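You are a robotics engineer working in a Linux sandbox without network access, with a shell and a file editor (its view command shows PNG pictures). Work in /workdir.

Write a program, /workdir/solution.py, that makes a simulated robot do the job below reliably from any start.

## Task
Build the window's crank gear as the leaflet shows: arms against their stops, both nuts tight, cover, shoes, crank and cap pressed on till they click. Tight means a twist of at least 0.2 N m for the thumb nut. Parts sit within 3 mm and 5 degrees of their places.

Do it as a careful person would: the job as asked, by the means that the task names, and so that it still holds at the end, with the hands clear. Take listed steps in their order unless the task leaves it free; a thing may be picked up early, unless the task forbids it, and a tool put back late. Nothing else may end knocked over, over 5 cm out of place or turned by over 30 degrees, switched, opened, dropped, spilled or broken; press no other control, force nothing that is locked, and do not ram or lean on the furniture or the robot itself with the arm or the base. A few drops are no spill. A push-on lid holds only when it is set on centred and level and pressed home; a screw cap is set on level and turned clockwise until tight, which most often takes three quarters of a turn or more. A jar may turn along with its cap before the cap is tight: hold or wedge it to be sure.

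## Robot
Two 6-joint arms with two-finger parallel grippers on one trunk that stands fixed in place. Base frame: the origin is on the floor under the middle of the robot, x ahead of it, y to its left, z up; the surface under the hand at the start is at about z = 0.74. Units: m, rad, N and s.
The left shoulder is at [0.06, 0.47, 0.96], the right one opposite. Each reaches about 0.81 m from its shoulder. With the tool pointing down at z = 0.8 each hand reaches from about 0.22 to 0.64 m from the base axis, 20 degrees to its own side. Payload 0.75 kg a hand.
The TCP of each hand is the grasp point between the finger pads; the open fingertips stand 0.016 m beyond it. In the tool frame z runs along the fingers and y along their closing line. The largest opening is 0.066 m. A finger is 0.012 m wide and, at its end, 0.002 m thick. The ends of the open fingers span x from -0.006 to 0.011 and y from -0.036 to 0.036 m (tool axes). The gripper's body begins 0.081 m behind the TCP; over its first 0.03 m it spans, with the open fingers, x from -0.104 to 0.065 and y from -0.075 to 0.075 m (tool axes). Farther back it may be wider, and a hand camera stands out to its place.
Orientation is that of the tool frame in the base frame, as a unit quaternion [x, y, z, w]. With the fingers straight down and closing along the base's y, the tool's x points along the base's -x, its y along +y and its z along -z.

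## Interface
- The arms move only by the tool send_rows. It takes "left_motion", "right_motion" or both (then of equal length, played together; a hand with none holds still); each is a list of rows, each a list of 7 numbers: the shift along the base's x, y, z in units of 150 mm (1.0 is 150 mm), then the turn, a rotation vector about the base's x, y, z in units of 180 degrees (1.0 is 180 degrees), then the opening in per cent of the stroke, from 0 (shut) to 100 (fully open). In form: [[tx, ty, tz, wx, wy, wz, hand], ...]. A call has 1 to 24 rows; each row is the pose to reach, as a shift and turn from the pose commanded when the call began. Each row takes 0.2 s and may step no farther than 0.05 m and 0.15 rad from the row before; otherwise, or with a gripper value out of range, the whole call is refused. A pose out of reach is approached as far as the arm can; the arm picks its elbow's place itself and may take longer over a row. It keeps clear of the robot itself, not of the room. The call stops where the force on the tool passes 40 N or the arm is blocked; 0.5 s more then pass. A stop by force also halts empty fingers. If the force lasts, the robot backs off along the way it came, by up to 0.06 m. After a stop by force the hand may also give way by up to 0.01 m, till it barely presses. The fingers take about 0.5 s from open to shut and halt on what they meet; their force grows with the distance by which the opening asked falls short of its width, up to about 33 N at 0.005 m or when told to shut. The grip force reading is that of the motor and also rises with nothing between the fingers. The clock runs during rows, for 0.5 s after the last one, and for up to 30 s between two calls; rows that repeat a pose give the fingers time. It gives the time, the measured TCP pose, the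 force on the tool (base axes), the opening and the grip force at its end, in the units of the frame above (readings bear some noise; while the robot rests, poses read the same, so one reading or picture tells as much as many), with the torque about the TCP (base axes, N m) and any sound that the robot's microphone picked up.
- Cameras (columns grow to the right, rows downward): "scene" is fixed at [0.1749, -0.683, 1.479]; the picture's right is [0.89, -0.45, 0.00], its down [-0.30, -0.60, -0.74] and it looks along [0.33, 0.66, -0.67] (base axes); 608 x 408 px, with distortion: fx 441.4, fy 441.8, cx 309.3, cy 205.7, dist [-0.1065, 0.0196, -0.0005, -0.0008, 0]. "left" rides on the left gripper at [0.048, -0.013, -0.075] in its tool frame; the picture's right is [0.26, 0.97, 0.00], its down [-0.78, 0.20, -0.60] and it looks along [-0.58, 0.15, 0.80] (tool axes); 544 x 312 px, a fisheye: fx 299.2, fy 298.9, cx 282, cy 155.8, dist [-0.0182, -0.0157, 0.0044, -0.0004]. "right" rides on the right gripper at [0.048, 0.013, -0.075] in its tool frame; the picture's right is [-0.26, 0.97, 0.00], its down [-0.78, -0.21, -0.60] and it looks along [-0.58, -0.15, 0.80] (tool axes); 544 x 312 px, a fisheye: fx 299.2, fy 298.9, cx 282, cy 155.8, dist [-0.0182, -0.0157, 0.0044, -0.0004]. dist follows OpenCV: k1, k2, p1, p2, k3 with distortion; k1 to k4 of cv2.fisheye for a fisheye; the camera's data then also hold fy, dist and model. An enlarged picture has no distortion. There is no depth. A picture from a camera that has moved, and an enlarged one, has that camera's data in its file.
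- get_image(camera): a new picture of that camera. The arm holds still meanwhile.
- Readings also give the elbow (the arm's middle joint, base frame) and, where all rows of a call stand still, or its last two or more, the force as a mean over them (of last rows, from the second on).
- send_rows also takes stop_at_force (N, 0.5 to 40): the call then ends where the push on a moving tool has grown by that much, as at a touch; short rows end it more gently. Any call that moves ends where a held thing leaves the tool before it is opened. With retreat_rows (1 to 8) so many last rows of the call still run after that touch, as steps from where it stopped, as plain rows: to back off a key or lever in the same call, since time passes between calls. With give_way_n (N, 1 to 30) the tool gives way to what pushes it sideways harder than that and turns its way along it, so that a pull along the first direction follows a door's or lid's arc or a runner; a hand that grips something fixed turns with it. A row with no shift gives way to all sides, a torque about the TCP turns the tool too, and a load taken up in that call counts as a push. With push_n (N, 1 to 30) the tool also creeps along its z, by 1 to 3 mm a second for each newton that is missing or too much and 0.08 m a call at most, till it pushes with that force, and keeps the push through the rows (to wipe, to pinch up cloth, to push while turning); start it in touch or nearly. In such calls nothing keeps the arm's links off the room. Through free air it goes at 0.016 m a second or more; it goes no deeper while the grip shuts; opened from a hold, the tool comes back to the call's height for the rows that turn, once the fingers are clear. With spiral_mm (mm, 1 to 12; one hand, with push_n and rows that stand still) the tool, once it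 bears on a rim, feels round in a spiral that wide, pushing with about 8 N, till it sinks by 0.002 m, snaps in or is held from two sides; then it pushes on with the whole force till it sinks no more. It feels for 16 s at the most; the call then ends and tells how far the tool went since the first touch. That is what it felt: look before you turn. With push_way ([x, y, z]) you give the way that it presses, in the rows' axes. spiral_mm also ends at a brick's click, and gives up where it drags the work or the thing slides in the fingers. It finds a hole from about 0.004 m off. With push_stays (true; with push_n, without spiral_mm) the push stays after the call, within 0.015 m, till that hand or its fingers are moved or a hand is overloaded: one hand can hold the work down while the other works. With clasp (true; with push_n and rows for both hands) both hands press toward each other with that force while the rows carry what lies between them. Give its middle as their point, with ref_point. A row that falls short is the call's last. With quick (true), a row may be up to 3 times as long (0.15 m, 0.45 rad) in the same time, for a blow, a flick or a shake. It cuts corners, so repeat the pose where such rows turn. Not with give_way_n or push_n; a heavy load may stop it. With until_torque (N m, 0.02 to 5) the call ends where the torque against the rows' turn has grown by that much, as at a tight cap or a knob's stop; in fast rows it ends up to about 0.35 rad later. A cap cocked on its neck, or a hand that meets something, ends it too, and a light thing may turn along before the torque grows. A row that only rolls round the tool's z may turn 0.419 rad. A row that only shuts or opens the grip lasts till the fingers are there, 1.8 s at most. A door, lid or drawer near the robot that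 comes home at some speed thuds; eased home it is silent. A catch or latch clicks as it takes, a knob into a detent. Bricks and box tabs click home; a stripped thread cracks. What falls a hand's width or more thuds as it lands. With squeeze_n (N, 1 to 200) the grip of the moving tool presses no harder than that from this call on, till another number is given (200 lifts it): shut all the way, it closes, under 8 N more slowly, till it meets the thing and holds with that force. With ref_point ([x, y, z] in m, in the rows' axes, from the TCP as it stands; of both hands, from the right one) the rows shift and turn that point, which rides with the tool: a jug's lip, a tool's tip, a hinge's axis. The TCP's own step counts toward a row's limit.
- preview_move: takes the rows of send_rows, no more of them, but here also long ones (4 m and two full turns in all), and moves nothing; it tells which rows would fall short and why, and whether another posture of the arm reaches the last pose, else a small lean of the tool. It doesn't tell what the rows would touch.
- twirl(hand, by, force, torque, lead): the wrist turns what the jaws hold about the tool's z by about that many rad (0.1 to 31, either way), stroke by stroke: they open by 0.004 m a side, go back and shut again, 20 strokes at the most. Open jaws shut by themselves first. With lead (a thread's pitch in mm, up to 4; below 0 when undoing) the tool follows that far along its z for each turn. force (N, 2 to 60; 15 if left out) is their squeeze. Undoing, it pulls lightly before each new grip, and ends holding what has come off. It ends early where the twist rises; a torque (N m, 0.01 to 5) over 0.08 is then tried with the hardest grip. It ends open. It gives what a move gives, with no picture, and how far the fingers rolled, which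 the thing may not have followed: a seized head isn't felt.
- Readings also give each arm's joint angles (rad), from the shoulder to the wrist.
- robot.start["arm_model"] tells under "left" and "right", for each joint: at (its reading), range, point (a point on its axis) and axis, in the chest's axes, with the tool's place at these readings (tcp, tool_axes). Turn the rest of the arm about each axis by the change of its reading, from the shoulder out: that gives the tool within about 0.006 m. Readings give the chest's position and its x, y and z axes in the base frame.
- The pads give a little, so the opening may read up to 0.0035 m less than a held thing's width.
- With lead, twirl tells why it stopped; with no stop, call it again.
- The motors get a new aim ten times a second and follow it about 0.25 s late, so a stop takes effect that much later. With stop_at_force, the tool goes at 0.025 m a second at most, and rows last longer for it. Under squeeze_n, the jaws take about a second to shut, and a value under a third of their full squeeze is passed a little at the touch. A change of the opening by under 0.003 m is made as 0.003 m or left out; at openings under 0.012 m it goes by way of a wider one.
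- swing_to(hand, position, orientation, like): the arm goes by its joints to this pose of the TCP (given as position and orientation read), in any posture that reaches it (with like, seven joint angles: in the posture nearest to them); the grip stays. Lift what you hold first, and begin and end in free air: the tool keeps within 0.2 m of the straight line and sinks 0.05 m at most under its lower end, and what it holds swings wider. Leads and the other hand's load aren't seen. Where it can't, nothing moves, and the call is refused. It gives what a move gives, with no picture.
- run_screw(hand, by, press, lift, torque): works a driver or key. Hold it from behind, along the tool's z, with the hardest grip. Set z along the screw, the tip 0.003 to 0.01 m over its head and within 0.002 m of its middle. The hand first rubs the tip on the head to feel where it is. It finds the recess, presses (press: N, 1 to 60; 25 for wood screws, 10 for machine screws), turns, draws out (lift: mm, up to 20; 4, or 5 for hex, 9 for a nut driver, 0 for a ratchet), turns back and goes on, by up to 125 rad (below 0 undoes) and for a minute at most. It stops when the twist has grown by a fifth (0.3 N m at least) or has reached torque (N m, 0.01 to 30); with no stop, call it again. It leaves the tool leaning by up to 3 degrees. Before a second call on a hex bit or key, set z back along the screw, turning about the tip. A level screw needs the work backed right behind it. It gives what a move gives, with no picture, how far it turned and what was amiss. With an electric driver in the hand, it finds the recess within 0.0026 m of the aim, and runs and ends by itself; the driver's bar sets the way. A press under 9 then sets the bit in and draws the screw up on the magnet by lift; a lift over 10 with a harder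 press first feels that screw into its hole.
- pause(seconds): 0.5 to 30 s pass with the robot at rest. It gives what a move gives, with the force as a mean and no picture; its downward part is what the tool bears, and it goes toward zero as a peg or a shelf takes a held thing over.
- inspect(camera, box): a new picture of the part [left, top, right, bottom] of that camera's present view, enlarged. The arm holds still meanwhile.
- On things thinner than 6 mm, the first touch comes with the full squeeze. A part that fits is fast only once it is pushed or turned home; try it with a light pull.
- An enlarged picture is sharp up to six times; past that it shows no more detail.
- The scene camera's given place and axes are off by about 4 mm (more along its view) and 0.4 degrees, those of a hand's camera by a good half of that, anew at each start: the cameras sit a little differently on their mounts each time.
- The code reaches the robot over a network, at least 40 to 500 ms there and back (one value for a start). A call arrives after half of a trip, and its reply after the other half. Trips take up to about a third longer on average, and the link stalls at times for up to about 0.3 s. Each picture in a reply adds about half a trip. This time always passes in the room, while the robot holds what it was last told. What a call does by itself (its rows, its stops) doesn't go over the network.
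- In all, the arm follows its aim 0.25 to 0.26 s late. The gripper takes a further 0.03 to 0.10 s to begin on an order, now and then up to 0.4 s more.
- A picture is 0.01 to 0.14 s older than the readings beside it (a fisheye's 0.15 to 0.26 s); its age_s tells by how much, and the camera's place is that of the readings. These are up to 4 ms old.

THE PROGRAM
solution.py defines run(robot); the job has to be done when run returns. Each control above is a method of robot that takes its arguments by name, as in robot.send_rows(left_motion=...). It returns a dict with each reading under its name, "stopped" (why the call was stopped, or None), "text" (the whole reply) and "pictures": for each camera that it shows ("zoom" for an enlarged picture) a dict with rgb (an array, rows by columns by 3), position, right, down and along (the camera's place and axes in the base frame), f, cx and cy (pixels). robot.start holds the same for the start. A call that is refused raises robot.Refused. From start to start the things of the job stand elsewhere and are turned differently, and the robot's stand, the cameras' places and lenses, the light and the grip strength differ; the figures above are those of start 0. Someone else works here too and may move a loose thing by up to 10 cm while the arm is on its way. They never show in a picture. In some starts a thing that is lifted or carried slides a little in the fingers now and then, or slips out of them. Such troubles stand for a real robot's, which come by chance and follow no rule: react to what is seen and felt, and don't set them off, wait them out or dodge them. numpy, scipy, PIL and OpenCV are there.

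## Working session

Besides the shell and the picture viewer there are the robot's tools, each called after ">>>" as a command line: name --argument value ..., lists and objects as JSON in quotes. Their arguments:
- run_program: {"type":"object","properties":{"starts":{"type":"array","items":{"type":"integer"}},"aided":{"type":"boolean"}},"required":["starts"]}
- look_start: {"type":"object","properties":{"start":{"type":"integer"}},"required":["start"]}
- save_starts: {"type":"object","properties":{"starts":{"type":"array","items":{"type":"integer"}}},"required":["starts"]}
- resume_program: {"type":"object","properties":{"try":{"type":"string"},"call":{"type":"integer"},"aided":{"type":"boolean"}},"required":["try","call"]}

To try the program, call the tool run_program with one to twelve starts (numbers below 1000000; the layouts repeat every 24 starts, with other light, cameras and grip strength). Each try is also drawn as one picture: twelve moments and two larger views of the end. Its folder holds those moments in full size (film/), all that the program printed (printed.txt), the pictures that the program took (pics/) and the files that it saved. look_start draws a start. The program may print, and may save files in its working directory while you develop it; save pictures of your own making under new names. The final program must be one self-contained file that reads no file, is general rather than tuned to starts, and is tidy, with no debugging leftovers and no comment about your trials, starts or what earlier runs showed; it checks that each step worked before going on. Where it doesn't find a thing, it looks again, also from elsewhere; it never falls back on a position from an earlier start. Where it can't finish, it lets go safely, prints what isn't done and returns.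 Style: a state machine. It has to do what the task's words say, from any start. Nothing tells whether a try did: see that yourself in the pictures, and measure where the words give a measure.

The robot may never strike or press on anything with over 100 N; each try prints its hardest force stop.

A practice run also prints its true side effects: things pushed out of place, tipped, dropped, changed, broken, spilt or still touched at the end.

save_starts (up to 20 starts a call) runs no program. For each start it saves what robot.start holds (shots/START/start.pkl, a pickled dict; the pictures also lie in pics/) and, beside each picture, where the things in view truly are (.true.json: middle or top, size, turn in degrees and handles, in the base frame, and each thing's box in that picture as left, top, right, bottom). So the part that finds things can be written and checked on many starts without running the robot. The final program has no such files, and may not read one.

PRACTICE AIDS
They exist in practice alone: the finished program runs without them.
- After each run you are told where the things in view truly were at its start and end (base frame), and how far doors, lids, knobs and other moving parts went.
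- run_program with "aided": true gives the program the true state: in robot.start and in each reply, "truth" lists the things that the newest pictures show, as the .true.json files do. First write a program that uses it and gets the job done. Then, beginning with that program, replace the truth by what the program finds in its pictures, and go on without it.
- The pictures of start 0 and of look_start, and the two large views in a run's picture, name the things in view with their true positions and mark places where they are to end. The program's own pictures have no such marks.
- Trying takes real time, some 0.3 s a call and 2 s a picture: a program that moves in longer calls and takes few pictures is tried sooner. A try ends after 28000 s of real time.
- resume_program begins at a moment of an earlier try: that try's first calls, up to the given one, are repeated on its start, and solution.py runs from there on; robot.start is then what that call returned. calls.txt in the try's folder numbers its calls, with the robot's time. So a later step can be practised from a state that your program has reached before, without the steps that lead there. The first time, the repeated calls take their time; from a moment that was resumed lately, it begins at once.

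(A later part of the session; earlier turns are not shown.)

```bash
cd /workdir; cat src/h_plan.py
```

```text
# ---------------------------------------------------------------- choosing grasps

LEANS = (-25, -10, 0, 10, 17, 24, 30, 35, 40, 45, 50)
NEVER = 1e3
DETOUR = 4.5


class Grasp:
    """The tool's pose on a part, the part's width between the fingers, and a price for using it.

    Only a firm grasp is good for fitting the part."""

    def __init__(self, kind, pose, width, play, price, firm=True):
        self.kind, self.pose, self.width, self.price, self.firm = kind, pose, width, price, firm
        self.opening, self.release = min(STROKE, width + 2 * play), min(STROKE, width + 2 * min(play, 0.004))
        self.leeway = np.array([4 if kind in (LEVER, PLATE, COVER) else 1.5, 2.2,
                                1.4 if kind in (LEVER, RING, BEARING) else 2]) * MM
        self.dip = 12 * MM * (kind is COVER)
        self.points = np.vstack([hand_points(width), hand_points(self.opening)[:FINGER_POINTS]])

    def fits(self):
        points = np.vstack([hand_points(self.opening), camera_points(1), camera_points(-1)])
        return self.kind.shape.distance(carry(self.pose, points)).min() > -0.2 * MM


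def grasps_at(kind, x, y, floor, width, headings=(0,), play=6, price=0.0, tip=TOE, leans=LEANS):
    """Grasps (mm, degrees) that close level through an upright line, with the fingertips just above a floor."""
    found = []
    for heading, lean in itertools.product(np.radians(headings), np.radians(leans)):
        axes = attitude(heading, lean)
        below = (tip @ axes.T)[2] - (hand_points(0)[:FINGER_POINTS] @ axes.T)[:, 2].min()
        pose = frame(np.array([x, y, floor]) * MM + below * UP - axes @ tip, axes)
        found.append(Grasp(kind, pose, width * MM, play * MM, price))
    return found


def tipping_grasps(kind, point, width, closing=(0, 1, 0), count=24):
    """Grasps (mm) from all round a closing line through a point, by which a part can be tipped over or upright."""
    found = []
    for angle in np.arange(count) * WHOLE / count:
        along = rot(angle * np.array(closing)) @ np.roll(closing, 1)
        axes = np.c_[np.cross(closing, along), closing, along]
        found.append(Grasp(kind, frame(np.array(point) * MM - axes @ (TOE - 3 * MM * UP), axes), width * MM, 5 * MM, 2, False))
    return found


def fitting(grasps):
    return [grasp for grasp in grasps if grasp.fits]


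@functools.cache
def grasps_of(kind):
    def rounded(floor, middle, width, play=6):
        return grasps_at(kind, 0, 0, floor, width, play=play) + tipping_grasps(kind, (0, 0, middle), width)

    both, phases = (0, 180), np.arange(0, 45, 7.5)
    return fitting({
        BEARING: lambda: rounded(5, 7, 16),
        BUSHING: lambda: rounded(6, 11, 15),
        RING: lambda: rounded(0.8, 6, 25.9),
        NUT: lambda: rounded(3.5, 9, 24.9),
        COLLAR: lambda: rounded(4.5, 9.5, 23.7, 4.5),
        SHOE: lambda: rounded(3, 7, 18),
        CAP: lambda: rounded(1.5, 6, 22.2),
        LEVER: lambda: [g for x in (36, 55, 75) for g in grasps_at(kind, x, 0, 4.4, 8, both, 4, (x - 36) / 20)]
        + [g for s in (1, -1) for g in grasps_at(kind, -1.9, -2.3 * s, 2, 46.4, np.add(both, 140.6 * s), 4, 6)],
        SPINDLE: lambda: grasps_at(kind, 0, 0, 36, 9.9, phases)
        + grasps_at(kind, 0, 0, 42, 9.9, [22.5], price=4, leans=(-44, -47, -50, -53))
        + tipping_grasps(kind, (0, 0, 34), 9.9, rot_z(np.pi / 8)[:, 1]),
        PLATE: lambda: grasps_at(kind, 21, -18.4, 7, 6.2, both) + grasps_at(kind, 21, -18.4, 7, 37, (90, -90), 4, 1),
        COVER: lambda: [g for x in (-20, 0, 20) for g in grasps_at(kind, x, -11.4, 13, 59, both, price=abs(x) / 20)],
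        CRANK: lambda: grasps_at(kind, 0, 0, 2.5, 24, np.add.outer(both, np.arange(-30, 31, 15)).ravel())
        + [g for s in (1, -1) for g in tipping_grasps(kind, (KNOB, 0, 23), 17, (s, 0, 0), 48)
           + tipping_grasps(kind, (30, 0, 4), 7.2, (0, 0, s))],
    }[kind]())


@functools.cache
def presses_of(kind):
    """Poses of the fingertips on top of a part, for pressing it home."""
    around, edge = np.arange(0, 360, 15), np.array([9, 0, 16]) * MM
    floor, width, headings = {SHOE: (14, 0, [0]), CAP: (13.5, 0, [0]), CRANK: (15.2, 13, around)}[kind]
    return fitting(grasps_at(kind, 0, 0, floor, width, headings, 0, tip=edge))


@functools.cache
def nudges_of(kind):
    """Grasps by which a fitted part can be turned where it is."""
    if kind in (LEVER, CRANK):
        x, floor, width = (ARM_PIN, 6, 5.6) if kind is LEVER else (KNOB, 17, 17)
        return fitting(grasps_at(kind, x, 0, floor, width, np.arange(0, 360, 15), 5))
    return [grasp for grasp in grasps_of(kind) if grasp.firm]


class Terrain:
    """How high things stand on the table, grown sideways by several margins.

    The boards are the leaning leaflets of this station and of its neighbours."""

    MARGINS = ((1.5, NEVER), (3, 4), (6, 1), (10, 0.3))
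    STAND = Shape(Prism(box(-278, -233, 7, 53), 0, 30))
    SLOPE = np.array([(x, y - 3, 1.75 * y) for y in range(0, 130, 2) for x in range(-214, 215, 2)]) * MM

    def __init__(self, jig, board, parts):
        self.jig = jig.pose
        heights = self.relief([carry(jig.pose, self.STAND.cloud), *(part.cloud for part in (jig, *parts))])
        self.floor = np.maximum(cv2.morphologyEx(heights, cv2.MORPH_CLOSE, np.ones((3, 3))), TABLE)
        boards = [board, *(jig.pose @ frame([x, 0.14, 0]) for x in (-0.603, 0.577))]
        heights = np.maximum(heights, self.relief([carry(pose, self.SLOPE) for pose in boards]))
        self.heights = [cv2.dilate(heights, cv2.getStructuringElement(cv2.MORPH_ELLIPSE, (int(2 * margin) | 1,) * 2))
                        for margin, _ in self.MARGINS]
        self.wide = cv2.dilate(self.heights[-1], np.ones((21, 21)))

    def relief(self, clouds):
        points, heights = np.vstack(clouds), np.zeros(((BENCH[1] - BENCH[0]) / MM).astype(int) + 1, np.float32)
        np.maximum.at(heights, self.cells(points), (points[:, 2] + 0.5 * MM).astype(np.float32))
        return heights

    @staticmethod
    def cells(points):
        spots = ((np.clip(points[..., :2], *BENCH) - BENCH[0]) / MM).astype(int)
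        return spots[..., 0], spots[..., 1]

    def walls(self, points):
        """How high the things of the stations on either side may stand at these points."""
        x, y, _ = np.moveaxis(carry(inverse(self.jig), points), -1, 0)
        return TABLE + np.clip(3 * (np.abs(x) - 0.31), 0, np.where(y > -0.125, 0.12, 0.065)) * (y < 0.115)

    def ground(self, points):
        """The heights at which these points can be carried."""
        return np.clip(np.maximum(self.wide[self.cells(points)], self.walls(points)) + 0.016, TABLE + 0.029, TABLE + 0.14)

    def crowding(self, points):
        """A price for how near the points come to things."""
        cells, z = self.cells(points), points[..., 2]
        price = NEVER * ((z.min(-1) < TABLE - 0.5 * MM) | near_body(points))
        for heights, (_, toll) in zip(self.heights, self.MARGINS):
            price = np.maximum(price, toll * (z < heights[cells]).any(-1))
        return price + np.maximum(self.walls(points) - z, 0).max(-1) / 0.015

    def cuts(self, lines):
        """Whether something stands in these lines of sight."""
        return (lines[..., 2] < self.heights[-1][self.cells(lines)]).any(-1)

    def clearance(self, points):
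        return (points[:, 2] - self.floor[self.cells(points)]).min()

    def levels(self, region):
        """The heights within a region on which something could have come to lie, each with the box round it."""
        (i0, i1), (j0, j1) = self.cells(region)
        floor = self.floor[i0:i1, j0:j1]
        steps = np.ceil((floor - TABLE - 1e-3) / 0.009)
        for step in np.unique(steps[steps > 0]):
            cells = np.argwhere(steps == step)
            if len(cells) > 150:
                yield np.median(floor[steps == step]), BENCH[0] + (np.array([cells.min(0), cells.max(0)]) + [i0, j0]) * MM

    def rooms(self, places, radius):
        """At which of these places a thing of a radius could lie, and at which it could lean against something."""
        around, cells, level = np.ones((2 * int(0.7 * radius / MM) + 1,) * 2), self.cells(places), places[..., 2]
        low, high = (spread_out(self.floor, around)[cells] - level for spread_out in (cv2.erode, cv2.dilate))
        return (low < 0.005) & (high > -0.005), (low < 0.005) & (high > 0.003) & (high - low > 0.003)

    def settled(self, part, eye):
        """The part as it would come to rest on what is under it, keeping its place as seen from the eye."""
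        slopes = np.array(list(itertools.product(np.arange(-0.4, 0.41, 0.025), repeat=2)))
        pose, shape = part.pose, part.kind.shape
        for _ in range(2):
            points, centre = carry(pose, shape.sample), carry(pose, shape.cloud.mean(0))
            lifts = (self.floor[self.cells(points)] - points[:, 2] - slopes @ (points - centre)[:, :2].T).max(1)
            best = np.argmin(lifts + 0.003 * norm(slopes))
            shift = (eye - centre) * lifts[best] / (eye[2] - centre[2])
            pose = frame(centre + shift, rot([slopes[best, 1], -slopes[best, 0], 0])) @ frame(-centre) @ pose
        return Part(part.kind, pose, part.merit)


def strain(q):
    """A price for postures in which the arm moves unevenly or nears a joint's end."""
    price = (np.maximum(1.05 - q[..., 2], 0) / 0.27) ** 2 + (q[..., 3] / 1.3) ** 2 + (q[..., 5] / 2.3) ** 4
    for excess, scale in ((0.75 - q[..., 2], 0.12), (q[..., 2] - 2.2, 0.3), (0.55 - q[..., 4], 0.2), (q[..., 1] - 1.14, 0.04)):
        price += (np.maximum(excess, 0) / scale) ** 2
    return np.where(usable(q), price, NEVER)


def lean_of(tools):
    return np.arctan2(-tools[..., 2, 0], -tools[..., 2, 2])


def tool_prices(arms, tools, grasp, terrain, headroom):
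    """For each arm, the price of having the tool at each of these poses and of coming down to it."""
    prices = np.full((len(arms), len(tools)), NEVER)
    down = np.flatnonzero((tools[:, 2, 2] < -0.55) & (np.abs(tools[:, 2, 1]) < 0.45))
    if len(down):
        T, lean = tools[down], lean_of(tools[down])
        above = T + headroom * np.outer([0, 0, 1, 0], [0, 0, 0, 1])
        prices[:, down] = [np.maximum(strain(arm.joints(T)), 0.6 * strain(arm.joints(above))) for arm in arms]
        prices[:, down] += 0.5 * (((lean - 0.15) / 0.6) ** 2 + (lean < -0.05)) + (np.maximum(lean - 0.6, 0) / 0.17) ** 2
        prices[:, down] += 4 * np.abs(T[:, 2, 1])
    reached = np.flatnonzero(prices.min(0) < NEVER / 2)
    if len(reached):
        axes, places = np.swapaxes(tools[reached, :3, :3], 1, 2), tools[reached, None, :3, 3]
        crowding = terrain.crowding(grasp.points @ axes + places)
        for row, arm in zip(prices, arms):
            sight = np.outer([0.85, 0.7, 0.55, 0.4], arm.mount[:3, 3]) @ axes + places
            row[reached] += np.maximum(crowding, terrain.crowding(arm.camera @ axes + places)) + 3 * terrain.cuts(sight)
    return prices


class Holds:
    """For each arm and grasp, the price of holding a part at a pose, and the best turn of the part for it."""

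    def __init__(self, arms, grasps, pose, terrain, headroom=0.04):
        self.arms, self.grasps, posed = arms, grasps, pose @ grasps[0].kind.turns
        prices = np.stack([tool_prices(arms, posed @ g.pose, g, terrain, headroom) + g.price / 2 for g in grasps], 1)
        self.prices, self.poses = prices.min(2), posed[prices.argmin(2)]

    def to(self, goal, tolls=0):
        """The cheapest carry from this pose to that of other holds."""
        prices = self.prices + goal.prices + tolls
        best = np.unravel_index(prices.argmin(), prices.shape)
        return Move(self.arms[best[0]], self.grasps[best[1]], self.poses[best], goal.poses[best], prices[best])


class Move:
    """One carry: which arm takes the part by which grasp, and the part's pose before and after.

    One that ends on the mat has a rest: the pose in which the part will lie once it is let go."""

    def __init__(self, arm, grasp, start, goal, price):
        self.arm, self.grasp, self.start, self.goal, self.price, self.rest = arm, grasp, start, goal, price, None


def free_spots(kind, way, terrain, shunned):
    """Frames on the mat in front of the jig where a part could be set down this way, away from the shunned places."""
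    spots, period = [], kind.period_at(way)
    for x, y, yaw in np.random.default_rng(0).uniform([-0.22, -0.235, 0], [0.22, -0.065, period], (1500, 3)):
        spot = terrain.jig @ frame([x, y, 0], rot_z(yaw)) @ frame(-carry(way, kind.shape.middle) * [1, 1, 0])
        points = carry(spot @ way, kind.shape.sample)
        across, along, _ = carry(inverse(terrain.jig), points).T
        if (along.min() > -0.255 and np.abs(across).max() < 0.27 and not terrain.heights[-1][terrain.cells(points)].any()
                and all(norm(points - place).min() > 0.09 for place in shunned)):
            spots.append(spot)
            if len(spots) == (60 if period else 30):
                break
    return spots


def route(part, start, goal, terrain, tolls, shunned=()):
    """The first of the carries that take a part from its holds to those of its seat, and the price of them all.

    That carry ends on the mat where the part has to be turned, tipped, handed to the other arm or taken from a shunned place."""
    def stop(spot, landing, rest):
        arrival = Holds(start.arms, start.grasps, spot @ landing, terrain)
        return arrival, arrival if rest is landing else Holds(start.arms, start.grasps, spot @ rest, terrain), spot @ rest

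    kind, move = part.kind, start.to(goal, tolls)
    if not shunned and move.price < DETOUR + 1.5:
        return move, move.price
    ways = [kind.rests[:1] * 2] if part.pose[2, 2] > 0.95 else zip(kind.landings, kind.rests)
    stops = [stop(spot, *way) for way in ways for spot in free_spots(kind, way[0], terrain, shunned)]
    nodes = [(start, start, None), *stops, (goal, goal, None)]
    arrivals, departures = (np.array([node[k].prices.ravel() for node in nodes]) for k in (0, 1))
    hops = np.array([(arrivals + row).min(1) for row in departures + np.ravel(tolls)]) + DETOUR
    hops[:, 1:-1] += [3 * DETOUR * (kind is SPINDLE and rest[2, 2] > 0.95) for _, _, rest in stops]
    hops[0, -1] += NEVER * bool(shunned)
    totals, onward = dijkstra(hops.T, indices=len(nodes) - 1, return_predecessors=True)
    move = start.to(nodes[onward[0]][0], tolls)
    move.rest = nodes[onward[0]][2]
    return move, totals[0] - DETOUR


# ---------------------------------------------------------------- the leaflet

class Seat:
    """A part's place in the jig (mm, degrees) and how it gets there.

    The part engages at each of its gates above its place, and the fingers can bring it down to drop above it.
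    Its guide is the seat of the loose part that it goes onto, with the point on that part at which they first meet.
    It is fast when it needs no more pressing or screwing, and done when it has also been seen in its place."""

    def __init__(self, kind, place, z, gates, drop=0, yaw=0, guide=None):
        self.kind, self.pose = kind, frame(np.array([*place, z]) * MM, rot_z(np.radians(yaw)))
        self.gates, self.drop, self.guide = np.array(gates) * MM, drop * MM, guide
        self.part, self.fast, self.done, self.presses = None, kind not in (NUT, *SNAPS), False, 0


def mirrored(place):
    return -place[0], place[1]


def leaflet():
    """The seats in the order of the leaflet."""
    pivots, posts, pins = ((p, mirrored(p)) for p in (PIVOT, POST, (PIVOT[0] + ARM_PIN, STOPPED)))
    levers = [Seat(LEVER, pivots[0], 24, [15.5], yaw=0.3), Seat(LEVER, pivots[1], 24, [15.5], yaw=179.7)]
    spindle = Seat(SPINDLE, BORE, 14, [10], yaw=71.5)
    top = (spindle, (0, 0, 72))
    crank = Seat(CRANK, BORE, 74, [12], yaw=29.5, guide=top)
    return [Seat(BEARING, BORE, 12, [10], 5), *(Seat(BUSHING, p, 22, [23.5]) for p in pivots),
            *levers,
            *(Seat(RING, p, 32, [7.5], 1) for p in pivots), spindle,
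            Seat(PLATE, (0, 0), 41.2, [44.8, 16.8], guide=top),
            *(Seat(NUT, p, 46, [12]) for p in posts), Seat(COLLAR, BORE, 41, [45, 5], 2, guide=top),
            Seat(COVER, (0, 0), 46, [18], guide=top),
            *(Seat(SHOE, p, 28, [9.3], guide=(lever, (ARM_PIN, 0, 13))) for p, lever in zip(pins, levers)),
            crank,
            Seat(CAP, BORE, 89.2, [5.8], guide=(crank, (0, 0, 21)))]
```

```bash
cd /workdir; cat src/j_handling.py
```

```text
# ---------------------------------------------------------------- taking and placing

class Search:
    """Where a hole may be, along and across the tool's heading, after the tries that missed it."""

    def __init__(self):
        ticks = np.arange(-5, 5.1, 0.25) * MM
        self.spots = np.stack(np.meshgrid(ticks, ticks), -1).reshape(-1, 2)
        self.chances = (1 + norm(self.spots / [0.7 * MM, 0.4 * MM]) ** 2 / 4) ** -3

    def miss(self, track):
        track = np.vstack([np.linspace(a, b, 6) for a, b in zip(track, track[1:] + track[-1:])])
        self.chances *= 1 - 0.8 * np.exp(-(norm(self.spots[:, None] - track).min(1) / (0.55 * MM)) ** 4)

    def best(self):
        return self.spots[cv2.GaussianBlur(self.chances.reshape(41, 41), (0, 0), 3, sigmaY=2).argmax()]


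class Handler(Cell):
    """Takes parts up and puts them down, by the eye in the hand.

    The part in the hand has a pose in the camera's frame: as it was grasped, and as it was last seen."""

    def __init__(self, robot):
        super().__init__(robot)
        self.part, self.grasp, self.grasped, self.seen, self.clarity = None, None, None, None, 0

    @property
    def held(self):
        """The held part's pose in the tool's frame."""
        return self.busy.eye() @ self.seen

    def carried(self, q=None):
        return self.busy.tool(q) @ self.held

    def tool_for(self, pose):
        return pose @ inverse(self.held)

    def reach(self, part, move):
        """Brings the fingers to a part that lies where it was last seen. Gives the pose in which they find it."""
        def look():
            view = arm.picture()
            fit = locate([view], kind.shape, move.start, part.doubt(0.002, 0.02), self.others(part))
            note("take", view, [(kind, fit.pose)], score=fit.score, twist=fit.twist, swell=fit.swell)  # dev
            if fit.score < 0.4:
                raise Setback(f"the {kind.name} is not under the hand")
            return fit.pose

        arm, grasp, kind = move.arm, move.grasp, part.kind
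        self.engage(arm)
        tool, ground, hand = move.start @ grasp.pose, self.terrain(part).ground, np.vstack([grasp.points, arm.camera])
        clear = max(0, part.points[:, 2].max() - carry(tool, hand)[:, 2].min()) + 0.008
        for back in np.arange(0.035, 0.15, 0.01):
            before = raised(tool, clear + 0.005) @ frame([0, 0, -back])
            points = carry(before, hand)
            if (points[:, 2] > ground(points) - 0.01).all():
                break
        arm.travel(arm.joints(before), grasp.opening)
        arm.travel(arm.joints(raised(look() @ grasp.pose, clear)), ground=lambda points: ground(points) - 0.01)
        pose = look()
        for leeway in (1, 1, 1.2, 1.5, 2):
            miss = arm.land(raised(pose @ grasp.pose, grasp.dip))
            if grasp.dip and abs(miss[:3] @ tool[:3, 1]) < 2 * MM:
                arm.glide(pose @ grasp.pose, stride=0.004)
            pose = look()
            miss = gap(arm.tool(), pose @ grasp.pose)[:3] @ rot_z(heading_of(tool))
            note("landed", miss=miss)  # dev
            if (np.abs(miss) < leeway * grasp.leeway).all():
                return pose
        raise Setback(f"the fingers do not get to the {kind.name}")

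    def grab(self, part, move):
        """Closes the fingers on a part."""
        arm, grasp = move.arm, move.grasp
        pose = self.reach(part, move)
        arm.grip(0)
        note("closed", width=arm.width, want=grasp.width)  # dev
        if not -4.5 * MM < arm.width - grasp.width < 1.5 * MM or arm.width < 1 * MM:
            raise Setback(f"the fingers missed the {part.kind.name}")
        tool = arm.tool()
        part.pose = frame(tool[:3, 1] * (inverse(grasp.pose) - inverse(tool) @ pose)[1, 3]) @ pose
        self.part, self.grasp, self.clarity = part, grasp, 0.7
        self.seen = self.grasped = inverse(tool @ arm.eye()) @ part.pose
        arm.load, arm.girth, arm.clicks = carry(self.held, part.kind.shape.sample), max(1 * MM, arm.width - 3 * MM), 0

    def take(self, part, move):
        self.grab(part, move)
        move.arm.glide(raised(move.arm.tool(), 0.02), stride=0.01)
        self.study(move.arm.picture())

    def study(self, view):
        """Finds how the part sits in the fingers: as it was grasped, or else as it has slid or pivoted since."""
        kind, tool = self.part.kind, self.busy.tool(view.q)
        guess, toe, axes = view.pose @ self.grasped, carry(tool, TOE), np.kron(np.eye(2), tool[:3, :3])
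        tight = spreads(*[0.0005] * 3, 0.012, 0.012, 0.015 if kind.period_at(guess) else 1e-4)
        loose = axes @ spreads(0.003, 0.0005, 0.003, 0.03, 0.08, 0.03) @ axes.T
        fit = locate([view], kind.shape, guess, tight, pivot=toe)
        tilts = [0] if fit.score > self.clarity - 0.1 else np.arange(-0.6, 0.7, 0.2)
        slid = max((locate([view], kind.shape, about(toe, tilt * tool[:3, 1]) @ guess, loose, pivot=toe) for tilt in tilts),
                   key=lambda f: f.score)
        note("study", view, [(kind, (slid if slid.score > fit.score + 0.08 else fit).pose)], score=fit.score, twist=fit.twist, lscore=slid.score, SLID=gap(slid.pose, guess) if slid.score > fit.score + 0.08 else None, width=self.busy.width)  # dev
        if slid.score > fit.score + 0.08:
            fit, self.grasped = slid, inverse(view.pose) @ slid.pose
        if fit.score < 0.35:
            raise Setback(f"the {kind.name} does not sit in the fingers as it should")
        self.seen, self.part.pose, self.clarity = inverse(view.pose) @ fit.pose, fit.pose, fit.score
        self.busy.load = carry(self.held, kind.shape.sample)

    def bearings(self, view=None):
        """Takes a picture at the jig, for the arm's errors and for the part in the hand."""
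        arm = self.busy
        view = view or arm.picture()
        if self.part:
            self.part.pose = view.pose @ self.seen
        fit = arm.sight(view, *self.jig.body, self.bodies())
        note("sight", view, [(JIG, self.jig.pose)], **(dict(score=fit.score, twist=fit.twist, count=fit.count) if fit else {}))  # dev
        if self.part:
            self.study(view)
        return view

    def entry(self, seat, views, before):
        """How far the way into a seat lies to its side, where the part goes onto a loose one."""
        under, point = seat.guide[0], np.array(seat.guide[1]) * MM
        guide, lever = under.part, under.kind is LEVER
        doubt = level_doubt(3e-4, 3e-4, *((0.003, 0.015) if lever else (0.02, 0.03)))
        foot = guide.pose[:3, 3] - UP * (0.05 if guide.kind is CRANK else 0)
        fit = locate(views, guide.kind.shape, guide.pose, doubt, self.others(guide), foot)
        aside = carry(fit.pose, point) - (self.jig.pose @ (seat if lever else under).pose)[:3, 3]
        note("guide", views[-1], [(guide.kind, fit.pose)], score=fit.score, twist=fit.twist, count=fit.count, aside=aside)  # dev
        return aside * [1, 1, 0] if fit.score > 0.4 else before

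    def descend(self, goal, depth):
        """Lowers the held part along the upright through a pose until it is held up. Gives its height over the pose."""
        arm, before = self.busy, np.inf
        for _ in range(30):
            planned, height = (self.carried(q)[2, 3] - goal[2, 3] for q in (arm.plan, arm.q))
            note("down", planned=planned, off=np.r_[(self.carried()[:3, 3] - goal[:3, 3]) @ rot_z(heading_of(arm.tool())), gap(self.carried(), goal)[3:]], force=arm.force)  # dev
            if height - planned > (3.5 * MM if before - height < 1.2 * MM else 7 * MM) or planned < depth + 0.3 * MM:
                return height
            before = height
            arm.glide(self.tool_for(raised(goal, max(planned - 3.5 * MM, depth))), stride=0.003)
        raise Setback(f"the {self.part.kind.name} cannot be lowered")

    def peck(self, goal, gate, search):
        """Sets the part on the rim just short of the likeliest spot and slides it across. True if it sinks in."""
        arm, turn = self.busy, rot_z(heading_of(self.tool_for(goal)))
        spot, track = search.best(), []
        arm.land(self.tool_for(frame(turn @ [spot[0] - 0.5 * MM, spot[1], gate + 1 * MM]) @ goal), 0.008)
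        for ahead, below in np.array([(-0.5, 2.5), (0, 4.5), (1.5, 5), (3, 5), (4.5, 5)]) * MM:
            track.append((self.carried()[:3, 3] - goal[:3, 3]) @ turn)
            arm.glide(self.tool_for(frame(turn @ [spot[0] + ahead, spot[1], gate - below]) @ goal), stride=0.002)
            place = (self.carried()[:3, 3] - goal[:3, 3]) @ turn
            note("peck", spot=spot, was=track[-1] - [0, 0, gate], now=place - [0, 0, gate], force=arm.force)  # dev
            if place[2] < gate - 2.2 * MM:
                return True
            if place[0] > spot[0] + 1.5 * MM:
                break
        search.miss([p[:2] for p in (*track, place)])
        return False

    def thread(self, seat, goal, gate, depth, views):
        """Brings the held part through one gate and on to a depth, feeling for the hole wherever it is held up."""
        arm, kind, search, aside = self.busy, seat.kind, Search(), np.zeros(3)
        for twist in 2 * (0, 0, 0.1, -0.1, 0):
            aim, guided = goal @ frame(axes=rot_z(twist * (kind is SPINDLE))), seat.guide and gate == seat.gates[0]
            if guided:
                arm.glide(self.tool_for(frame(aside + UP * (gate + 0.013)) @ aim), stride=0.01)
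            views.append(self.bearings())
            aside = self.entry(seat, views, aside) if guided else np.zeros(3)
            if self.peck(frame(aside) @ aim, gate, search):
                if not guided or kind is SHOE:
                    aim = frame([*self.carried()[:2, 3], aim[2, 3]], aim[:3, :3])
                height = self.descend(aim, depth)
                if height < max(depth + 4 * MM, seat.drop + 2.5 * MM, 10.5 * MM * (not seat.fast)):
                    return height
                if height < gate - 4 * MM:
                    search, gate = Search(), height
            views = []
        raise Setback(f"the {kind.name} does not go in")

    def insert(self, seat, goal):
        """Carries the held part to its seat and brings it down there. Gives the height at which it comes to rest."""
        arm = self.busy
        arm.travel(arm.joints(self.tool_for(raised(goal, seat.gates[0] + 0.026))), ground=self.terrain(self.part).ground)
        views = [self.bearings()]
        if not seat.guide:
            arm.glide(self.tool_for(raised(goal, seat.gates[0] + 0.013)), stride=0.015)
        for gate, depth in zip(seat.gates, [*(seat.gates[1:] + 0.011), seat.drop - 6 * MM]):
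            height = self.thread(seat, goal, gate, depth, views)
        return height

    def drop_load(self):
        """Notes that the hand no longer holds the part."""
        self.part.pose = self.carried()
        self.part, self.busy.load, self.busy.girth = None, np.empty((0, 3)), -np.inf

    def withdraw(self, part, opening):
        """Stops pushing, sets the fingers and lifts them clear of a part."""
        arm = self.busy
        arm.ease()
        clear = part.points[:, 2].max() - arm.lowest(arm.q) + 0.008
        arm.glide(raised(arm.tool(), max(clear, 0.008)), opening=opening, stride=0.01)

    def let_go(self):
        part = self.part
        self.drop_load()
        self.withdraw(part, self.grasp.release)

    def set_down(self, goal, rest):
        """Carries the held part to a free place and sets it down there, so that it comes to lie as at a rest."""
        arm, part = self.busy, self.part
        arm.travel(arm.joints(self.tool_for(raised(goal, 0.018))), ground=self.terrain(part).ground)
        self.study(arm.picture())
        arm.land(self.tool_for(raised(goal, 2 * MM)), 0.008)
        if self.descend(goal, -4 * MM) > 5 * MM:
            raise Setback(f"something lies where the {part.kind.name} was to be set down")
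        self.let_go()
        part.pose = frame([*part.pose[:2, 3], rest[2, 3]], rest[:3, :3])

    def put_back(self, tool):
        """Lowers the held part under a pose of the tool until it is held up, and lets it go whatever happens."""
        arm = self.busy
        with contextlib.suppress(Setback):
            arm.travel(arm.joints(raised(tool, 0.02)), ground=self.terrain(self.part).ground)
        with contextlib.suppress(Setback):
            self.descend(self.carried(arm.plan), TABLE - 0.006 - arm.lowest(arm.plan))
        self.let_go()


# ---------------------------------------------------------------- making fast

PITCH, THREAD = 1.25 * MM, 7.5 * MM      # a thumb nut starts so high over its seat
SNUG, TIGHT = 0.15, 0.3                  # N m beyond the arm's own friction


class Fitter(Handler):
    """Checks, presses, screws and aligns the parts that are on the jig."""

    def examine(self, part, doubt, pivot, near=False):
        """Where a part on the jig is within a doubt, seen from where the hand is or else from a new viewpoint; or None."""
        for swing in (None, 0, 0.6, -0.6)[not near:]:
            view = self.busy.picture() if swing is None else self.view_of(part.middle, 0.2, 0.2, swing)
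            if view:
                fit = locate([self.bearings(view)], *part.body, doubt, self.others(part), pivot)
                misfit = colour_misfit([view], Part(part.kind, fit.pose))
                note("check", view, [(part.kind, fit.pose)], score=fit.score, twist=fit.twist, misfit=misfit)  # dev
                if fit.score > 0.45 and not 4 < misfit < np.inf:
                    return fit.pose
        return None

    def swing_of(self, seat, pose):
        """The pivot of a toothed arm, its shoe or the crank, and the turn about it that is missing at this pose."""
        here = inverse(self.jig.pose) @ pose
        if seat.kind is CRANK:
            return (self.jig.pose @ seat.pose)[:3, 3], wrap(yaw_of(seat.pose) - yaw_of(here))
        lever = seat if seat.kind is LEVER else seat.guide[0]
        end = carry(here, [ARM_PIN * MM * (seat is lever), 0, 0])
        return (self.jig.pose @ lever.pose)[:3, 3], np.sign(end[0]) * (STOPPED - end[1] / MM) / ARM_PIN

    def swing(self, seat):
        """Turns the crank in the hand the way it should point, or a toothed arm till it bears on its stop."""
        arm = self.busy
        arm.ease()
        pivot, turn = self.swing_of(seat, self.carried())
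        if seat.kind is not CRANK:
            turn -= np.sign(seat.pose[0, 3]) * np.radians(1.3)
        arm.glide(about(pivot, turn * UP) @ arm.tool(), stride=0.001)
        note("swing", turn=float(turn), left=float(self.swing_of(seat, self.carried())[1]))  # dev

    def snap(self, goal):
        """Presses the held part home where it stands."""
        self.busy.press(self.tool_for(frame(self.carried()[:3, 3], goal[:3, :3])), (8, 11, 14, 16))

    def snap_centred(self, goal):
        """Presses home a held part that has play and clicks only in the middle, setting it there anew for each try."""
        arm, aim = self.busy, raised(goal, 1 * MM)
        for leeway in (1 * MM, 0, 0, 0):
            for _ in range(4):
                if arm.clicks or norm(gap(self.carried(), aim) * [1, 1, 0.3, 0, 0, 0.05]) < leeway:
                    break
                arm.land(self.tool_for(aim), 0.004)
                note("centre", off=gap(self.carried(), goal))  # dev
                leeway = max(leeway + 0.2 * MM, 1 * MM)
            arm.press(self.tool_for(frame([*aim[:2, 3], self.carried()[2, 3]], aim[:3, :3])), (8, 11, 14, 17, 20))
            if arm.clicks:
                break
            aside = np.clip(-0.5 * gap(self.carried(), goal)[:2], -0.7 * MM, 0.7 * MM)
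            aim = frame([*aside, 1 * MM]) @ goal
            self.study(arm.picture())

    def press_home(self, part, move):
        """Presses on a part with the fingertips. True if it clicks."""
        arm = move.arm
        pose = self.reach(part, move)
        arm.clicks = 0
        arm.press(pose @ move.grasp.pose, (5, 10, 15, 19, 23, 27, 31, 35))
        arm.glide(raised(arm.tool(), 0.02), stride=0.01)
        return arm.clicks > 0

    def strokes(self, nut, counts):
        """The move and the falling headings with which a nut is best turned, in strokes of about so many tenths of a rad."""
        terrain, headings, found = self.terrain(nut), -np.arange(-np.pi, np.pi, 0.1), []
        poses = np.array([frame(nut.pose[:3, 3], rot_z(heading)) for heading in headings])
        for grasp in nudges_of(NUT):
            for arm, prices in zip(self.arms, tool_prices(self.arms, poses @ grasp.pose, grasp, terrain, 0.01)):
                for count in counts:
                    runs = np.lib.stride_tricks.sliding_window_view(prices, count)
                    totals = runs.mean(1) + 0.3 * runs.max(1) + (80 + 70 * lean_of(grasp.pose) ** 2) / count
                    first = totals.argmin()
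                    move = Move(arm, grasp, poses[first], None, totals[first] + (arm is not self.busy))
                    found.append((move, headings[first:first + count]))
        move, headings = min(found, key=lambda entry: entry[0].price)
        note("range", side=move.arm.side, lo=float(headings[-1]), hi=float(headings[0]), lean=float(np.degrees(lean_of(move.grasp.pose))), price=float(move.price))  # dev
        if move.price > NEVER / 4:
            raise Setback("the fingers have no room to turn the thumb nut")
        return move, headings

    def turn(self, nut, grasp, first, last, opening):
        """Sets the fingers and takes them round a nut from one heading to another.

        Gives the twist that the arm then feels, or None where the stroke was cut short."""
        arm, place = self.busy, nut.pose[:3, 3]
        headings = np.linspace(first, last, 2 + int(abs(first - last) / 0.05))
        went = arm.follow([arm.joints(frame(place, rot_z(heading)) @ grasp.pose) for heading in headings], opening)
        twist = arm.torque[2] + np.cross(arm.tool()[:3, 3] - place, arm.force)[2]
        note("turn", to=float(last), off=gap(arm.tool(), arm.tool(arm.plan))[[0, 1, 2, 5]], twist=float(twist), tq=float(arm.torque[2]), f=arm.force, width=arm.width)  # dev
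        if opening == 0 and abs(arm.width - grasp.width) > 4.5 * MM:
            raise Setback("the fingers lost the thumb nut")
        if opening > 0 and not went:
            raise Setback("the open fingers do not get round the thumb nut")
        return twist if went else None

    def turn_back(self, nut, grasp, last, first):
        """Opens the fingers and takes them back round a nut for a new stroke."""
        self.turn(nut, grasp, last, first, grasp.release)
        start = frame(nut.pose[:3, 3], rot_z(first)) @ grasp.pose
        if norm(gap(self.busy.tool(), start)[:3]) > 2.5 * MM:
            self.busy.land(start, 0.004)

    def gauge(self, nut, goal):
        """How high a nut stands over its seat, as a new picture shows it."""
        view = self.bearings()
        fit = locate([view], *nut.body, level_doubt(3e-4, 0.002, 0.005, 1e-4), self.others(nut))
        note("height", view, [(nut.kind, fit.pose)], score=fit.score, twist=fit.twist, height=fit.pose[2, 3] - goal[2, 3])  # dev
        if fit.score < 0.4:
            raise Setback("the thumb nut is not between the fingers")
        nut.pose = raised(goal, fit.pose[2, 3] - goal[2, 3])
        return fit.pose[2, 3] - goal[2, 3]

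    def run_down(self, nut, goal):
        """Turns a nut down its thread in long strokes until it nearly bears."""
        move, headings = self.strokes(nut, (28, 24, 20, 16, 12, 8))
        self.reach(nut, move)
        height = self.gauge(nut, goal)
        for _ in range(12):
            before = height
            for _ in range(3):
                span = min(headings[0] - headings[-1], WHOLE * (height - 0.4 * MM) / PITCH)
                if span > 0.3:
                    self.turn(nut, move.grasp, headings[0], headings[0] - span, 0)
                    height -= PITCH * span / WHOLE
                    nut.pose = raised(goal, height)
                    self.turn_back(nut, move.grasp, headings[0] - span, headings[0])
            expected, height = before - height, self.gauge(nut, goal)
            if height < 0.7 * MM:
                return self.withdraw(nut, move.grasp.release)
            if before - height < 0.3 * expected - 0.2 * MM:
                break
        raise Setback("the thumb nut does not go down its thread")

    def tighten(self, nut, goal):
        """Turns a nut in short steps until it is tight, or is snug and the fingers slide round it again and again."""
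        move, headings = self.strokes(nut, (13,))
        marks, grasp = headings[::3], move.grasp
        self.reach(nut, move)
        self.gauge(nut, goal)
        friction = [self.turn(nut, grasp, a, b, grasp.release) for a, b in zip(marks, marks[1:])]
        last, peaks_felt = marks[-1], []
        for _ in range(12):
            self.turn_back(nut, grasp, last, marks[0])
            twists = [0]
            for first, last, idle in zip(marks, marks[1:], friction):
                twist = self.turn(nut, grasp, first, last, 0)
                twists.append(0 if twist is None else twist - idle)
                if twist is None or twists[-1] > TIGHT or twists[-2] > SNUG:
                    break
            note("tighten", twists=[round(float(t), 2) for t in twists[1:]])  # dev
            peaks_felt.append(max(twists))
            if peaks_felt[-1] > TIGHT or sum(peak > SNUG for peak in peaks_felt) == 4:
                self.busy.ease()
                self.busy.grip(grasp.release)
                if self.gauge(nut, goal) > 0.7 * MM:
                    break
                return self.withdraw(nut, grasp.release)
        raise Setback("the thumb nut does not get tight")
```

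```bash
cd /workdir; cat src/k_job.py
```

```text
# ---------------------------------------------------------------- the job

SWEEP = [(x, y, 0) for x in (-0.27, -0.09, 0.09, 0.27) for y in (-0.17, 0, 0.13)]
SIDES = [(0, 0), (-0.2, 0.7), (-0.2, -0.7)]         # lean and swing of the hand for looking at a place
PATIENCE = 8                            # setbacks that one seat may cost


class Job(Fitter):
    """The state machine: each state does one thing and returns the next.

    Leads are places to look at for missing parts, and finds are what may be such parts.
    Suspects are seats whose parts may have been turned, and tolls make a grasp dearer each time it fails."""

    def __init__(self, robot):
        super().__init__(robot)
        self.seats, self.seat, self.chosen, self.move, self.shunned = leaflet(), None, None, None, []
        self.finds, self.leads, self.surveyed, self.suspects, self.askew = [], [], False, [], set()
        self.tolls, self.setbacks, self.nudges = collections.Counter(), collections.Counter(), collections.Counter()

    def run(self):
        state = self.begin
        while state:
            checkpoint(self, state)  # dev
            try:
                state = state()
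            except Setback as trouble:
                print(trouble)
                note("SETBACK", text=str(trouble))  # dev
                self.setbacks[self.seat] += 1
                state = self.recover if self.setbacks[self.seat] < PATIENCE + 4 else self.report

    def holds(self, grasps, pose, *without):
        return Holds(self.arms, grasps, pose, self.terrain(*without))

    def seat_holds(self, seat, *without):
        """The holds for fitting a part, where an awkward posture weighs more than elsewhere."""
        pose, headroom = raised(self.jig.pose @ seat.pose, seat.drop), max(0.04, seat.gates[0] + 0.015)
        holds = Holds(self.arms, grasps_of(seat.kind), pose, self.terrain(*without), headroom)
        holds.prices = 1.5 * holds.prices + [0 if grasp.firm else NEVER for grasp in holds.grasps]
        return holds

    def tolls_on(self, grasps):
        return np.array([[self.tolls[arm, grasp] + 0.7 * (arm is not self.busy) for grasp in grasps] for arm in self.arms])

    def best_hold(self, grasps, part):
        """The best way to get at a part without moving it."""
        holds = self.holds(grasps, part.pose, part)
        self.move = holds.to(holds, self.tolls_on(grasps))
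        if self.move.price > NEVER:
            raise Setback(f"the fingers have no room at the {part.kind.name}")
        return self.move

    def plan_carry(self, part, *shunned):
        """Plans the next carry of a part: toward its seat, or else just away from some places. False if there is none."""
        seat = self.seat if part.kind is self.seat.kind else next(s for s in self.seats if s.kind is part.kind and not s.part)
        start = self.holds(grasps_of(part.kind), part.pose, part)
        tolls, self.chosen, self.shunned = self.tolls_on(start.grasps), part, shunned
        self.move, price = route(part, start, self.seat_holds(seat, part), self.terrain(part), tolls, shunned)
        return price < NEVER / 2

    def in_the_way(self, part):
        """The loose parts that make it hard to get at this one."""
        def price(*without):
            return self.holds(grasps_of(part.kind), part.pose, part, *without).prices.min()

        near, dear = [p for p in self.parts if p is not part and not p.seat and norm(p.points - part.middle).min() < 0.15], price()
        return [p for p in near if dear > 2 * DETOUR and price(p) < dear - DETOUR * (4 if p.kind is SPINDLE else 1.5)]

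    def shut_in(self):
        """The loose parts that will be hard to get at once the parts before them have been fitted."""
        found = []
        for part in self.parts:
            if part.seat or part.kind is self.seat.kind or carry(inverse(self.jig.pose), part.middle)[1] < -0.12:
                continue
            before = list(itertools.takewhile(lambda seat: seat.kind is not part.kind, self.seats))
            later = [p for p in self.parts if p is not part and all(seat.kind is not p.kind for seat in before)]
            then = Terrain(self.jig, self.board, later + [Part(seat.kind, self.jig.pose @ seat.pose) for seat in before])
            prices = [Holds(self.arms, grasps_of(part.kind), part.pose, terrain).prices.min()
                      for terrain in (self.terrain(part), then)]
            if prices[1] > prices[0] + DETOUR:
                found.append(part)
        return found

    def forget(self, part):
        """Takes a part off the list, to be looked for anew."""
        if part.seat:
            part.seat.part = None
        self.parts.remove(part)
        place = np.r_[part.middle[:2], TABLE + 0.01]
        self.finds, self.leads, self.surveyed = [], [(place, *side) for side in SIDES], False

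    def settle(self):
        """Takes the chosen part to be on its seat, until that has been checked."""
        part, seat = self.chosen, self.seat
        part.seat, seat.part, seat.presses = seat, part, 0
        seat.fast |= part.kind in SNAPS and self.busy.clicks > 0
        part.pose = raised(self.move.goal, THREAD * (part.kind is NUT) - seat.drop)

    # ------------------------------------------------------------ states

    def begin(self):
        for arm in self.arms:
            arm.wake()
            arm.park()
        return self.survey

    def survey(self):
        """Looks over the whole bench from the scene camera."""
        self.rest()
        plan = self.overview()
        if not self.jig:
            self.find_jig(plan)
            self.find_board()
        side = SIDES[int(self.setbacks[self.seat]) % len(SIDES)]
        self.finds, self.surveyed = self.find_parts(plan)[:5], True
        self.leads = [(place, *side) for place in carry(self.jig.pose, SWEEP)]
        note("survey", n=len(self.parts))  # dev
        return self.choose

    def search(self):
        """Follows a lead with a hand's camera."""
        place, lean, swing = self.leads.pop(0)
        view = self.view_of(place, 0.25, lean, swing)
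        self.finds = self.scan(view, place) if view else []
        return self.choose

    def verify(self):
        """Looks at the likeliest find from another side, and round about it if it proves false."""
        find = self.finds.pop(0)
        view = self.view_on(find)
        if view and self.spot(find, view) and self.may_lie(find):
            self.parts.append(find)
        else:
            self.phantoms.append(find)
            self.finds += self.scan(view, find.middle) if view else []
        self.finds = self.credible(self.finds, 0.4)[:4]
        return self.choose

    def choose(self):
        """Decides what comes next."""
        self.chosen = self.move = None
        if self.setbacks[self.seat] >= PATIENCE:
            return self.finish
        if not self.jig or self.missing() and (self.finds or self.leads or not self.surveyed):
            return self.verify if self.finds else self.search if self.leads else self.survey
        unchecked = [seat for seat in self.seats if seat.part and not seat.done]
        if unchecked:
            self.seat = unchecked[0]
            return self.check
        if self.suspects:
            return self.align
        return self.pick if any(not seat.done for seat in self.seats) else self.finish

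    def pick(self):
        """Picks the next seat, the harder of a pair first, and the part to be moved for it."""
        def price(part, seat):
            start, goal = starts[part], goals[seat]
            on_jig = part.points[:, 2].min() > TABLE + 0.005
            return min(start.to(goal).price, start.prices.min() + goal.prices.min() + DETOUR) - 100 * on_jig

        self.seat = next(seat for seat in self.seats if not seat.done)
        kind = self.seat.kind
        if self.setbacks[self.seat] < 3 and any(self.plan_carry(part, part.middle) for part in self.shut_in()):
            return self.look
        starts = {p: self.holds(grasps_of(kind), p.pose, p) for p in self.parts if p.kind is kind and not p.seat}
        if not starts:
            self.surveyed = False
            raise Setback(f"no {kind.name} is to be seen")
        goals = {seat: self.seat_holds(seat, *starts) for seat in self.seats if seat.kind is kind and not seat.done}
        seats = sorted(goals, key=lambda seat: -goals[seat].prices.min())
        parts = min(itertools.permutations(starts), key=lambda order: price(order[0], seats[0]) / 5 + sum(map(price, order, seats)))
        self.seat = seats[0]
        for part in parts:
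            if any(self.plan_carry(other, part.middle) for other in self.in_the_way(part)) or self.plan_carry(part):
                return self.look
        self.chosen, self.move = parts[0], None
        raise Setback(f"there is no way to take the {kind.name} to its place")

    def look(self):
        """Looks at the chosen part from near by, and plans its carry anew."""
        part = self.chosen
        self.engage(self.move.arm)
        view = self.view_on(part)
        if view and not self.spot(part, view):
            self.phantoms.append(part)
            raise Setback(f"the {part.kind.name} is not where it was")
        if not self.plan_carry(part, *self.shunned):
            return self.choose
        note("=====", kind=part.kind.name, moves=[(self.move.arm.side, round(float(self.move.price), 1))] + [('mat', 0)] * (self.move.rest is not None), lean=float(np.degrees(lean_of(self.move.start @ self.move.grasp.pose))))  # dev
        return self.fetch

    def fetch(self):
        self.take(self.chosen, self.move)
        return self.fit if self.move.rest is None else self.hand_on

    def hand_on(self):
        """Sets the part down on the mat, to be taken anew."""
        self.set_down(self.move.goal, self.move.rest)
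        self.setbacks[self.seat] += 0.4
        return self.choose

    def fit(self):
        """Puts the held part on its seat. One that snaps on is pressed while it is still in the fingers."""
        seat, arm = self.seat, self.busy
        goal = raised(self.move.goal, -seat.drop)
        if self.insert(seat, goal) < 3 * MM and seat.kind is NUT:
            raise Setback("the thumb nut missed its thread")
        self.settle()
        if seat.kind in SNAPS:
            (self.snap_centred if seat.kind is COVER else self.snap)(goal)
        if seat.kind is LEVER or seat.kind is SHOE and arm.clicks:
            self.swing(seat)
        self.let_go()
        self.settle()
        return self.check

    def check(self):
        """Looks whether the part sits where it should, and whether it still has to be made fast."""
        seat, part, kind = self.seat, self.seat.part, self.seat.kind
        self.chosen, self.move, goal = part, None, self.jig.pose @ seat.pose
        doubt = level_doubt(0.0004, 0.002, 0.015, 0.04 if kind.period else 1e-4)
        doubt[:3, :3] += (0.002 * (kind is SHOE)) ** 2 * np.outer(goal[:3, 1], goal[:3, 1])
        near = self.busy and norm(self.busy.tool()[:3, 3] - part.middle) < 0.09
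        pose = self.examine(part, doubt, part.pose[:3, 3] - UP * (0.05 if kind in (CRANK, CAP) else 0), near)
        locked = seat.fast and kind in (NUT, *SNAPS)
        if pose is None and not locked:
            self.forget(part)
            raise Setback(f"the {kind.name} is not on its seat")
        pose = goal if pose is None else pose
        height = pose[2, 3] - goal[2, 3]
        if not seat.fast and kind is not COVER and seat.presses < 2:
            part.pose = raised(goal, height) if kind is NUT else pose
            return self.screw if kind is NUT else self.press
        if not seat.fast or height > 2.2 * MM and not locked:
            print(f"the {kind.name} is not home and has to be set on again")
            part.pose, part.seat, seat.part = pose, None, None
            self.setbacks[seat] += 1
            return self.choose
        part.pose = frame([*(pose if kind is SHOE else goal)[:2, 3], goal[2, 3]], rot_z(yaw_of(pose)))
        seat.done = True
        if kind in (CRANK, CAP):
            self.suspects = [s for sort in (CRANK, SHOE) for s in self.seats if s.kind is sort]
        return self.choose

    def screw(self):
        nut, goal = self.seat.part, self.jig.pose @ self.seat.pose
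        if nut.pose[2, 3] > goal[2, 3] + 0.7 * MM:
            self.run_down(nut, goal)
        self.tighten(nut, goal)
        self.seat.fast = True
        return self.check

    def press(self):
        seat = self.seat
        seat.presses += 1
        seat.fast = self.press_home(seat.part, self.best_hold(presses_of(seat.kind), seat.part))
        if not seat.fast:
            raise Setback(f"the {seat.kind.name} does not click")
        seat.part.pose = frame([*seat.part.pose[:2, 3], (self.jig.pose @ seat.pose)[2, 3]], seat.part.pose[:3, :3])
        return self.check

    def align(self):
        """Sees to it that the crank points as shown, or that a toothed arm is against its stop."""
        self.seat = seat = self.suspects[0]
        self.chosen = part = seat.part
        pivot, _ = self.swing_of(seat, part.pose)
        pose = self.examine(part, level_doubt(6e-4, 6e-4, 0.01, 0.06 if part.kind is CRANK else 0.03), pivot)
        part.pose = part.pose if pose is None else pose
        note("align", kind=part.kind.name, turn=float(self.swing_of(seat, part.pose)[1]), seen=pose is not None)  # dev
        if pose is not None and abs(self.swing_of(seat, pose)[1]) < (0.035 if part.kind is CRANK else 0.012):
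            self.askew.discard(self.suspects.pop(0))
        elif pose is None or self.nudges[seat] >= 4:
            self.askew.add(self.suspects.pop(0))
        else:
            self.nudges[seat] += 1
            self.grab(part, self.best_hold(nudges_of(part.kind), part))
            self.swing(seat)
            self.let_go()
        return self.choose

    def recover(self):
        """Frees the hand, and gives up what is no longer known."""
        arm, move, part, seat = self.busy, self.move, self.chosen, self.seat
        if self.part and not part.seat:
            if seat.kind in (LEVER, SPINDLE, SHOE) and self.setbacks[seat] > 1:
                self.suspects = [s for s in self.seats if s.kind is LEVER and s.done
                                 and not any(t.part and t.guide and t.guide[0] is s for t in self.seats)]
            if arm.width >= arm.girth:
                self.put_back(move.start @ move.grasp.pose)
            elif move.rest is None and norm((self.carried() - move.goal)[:2, 3]) < 0.012:
                self.drop_load()
                self.settle()
        if self.part:
            self.drop_load()
            if part.seat and not part.seat.done:
                self.settle()
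        if move:
            self.tolls[move.arm, move.grasp] += 2
        if part in self.parts and not part.seat:
            self.forget(part)
        if arm:
            arm.ease()
            arm.glide(raised(arm.tool(), 0.01), opening=min(STROKE, arm.width + 0.008), stride=0.01)
        return self.choose

    def finish(self):
        self.rest()
        return self.report

    def report(self):
        undone = [seat.kind.name for seat in self.seats if not seat.done or seat in self.askew]
        print("Not done: " + ", ".join(undone) if undone else "The crank gear is built.")


def run(robot):
    return devrun(Rec(robot))  # dev
    Job(robot).run()
```

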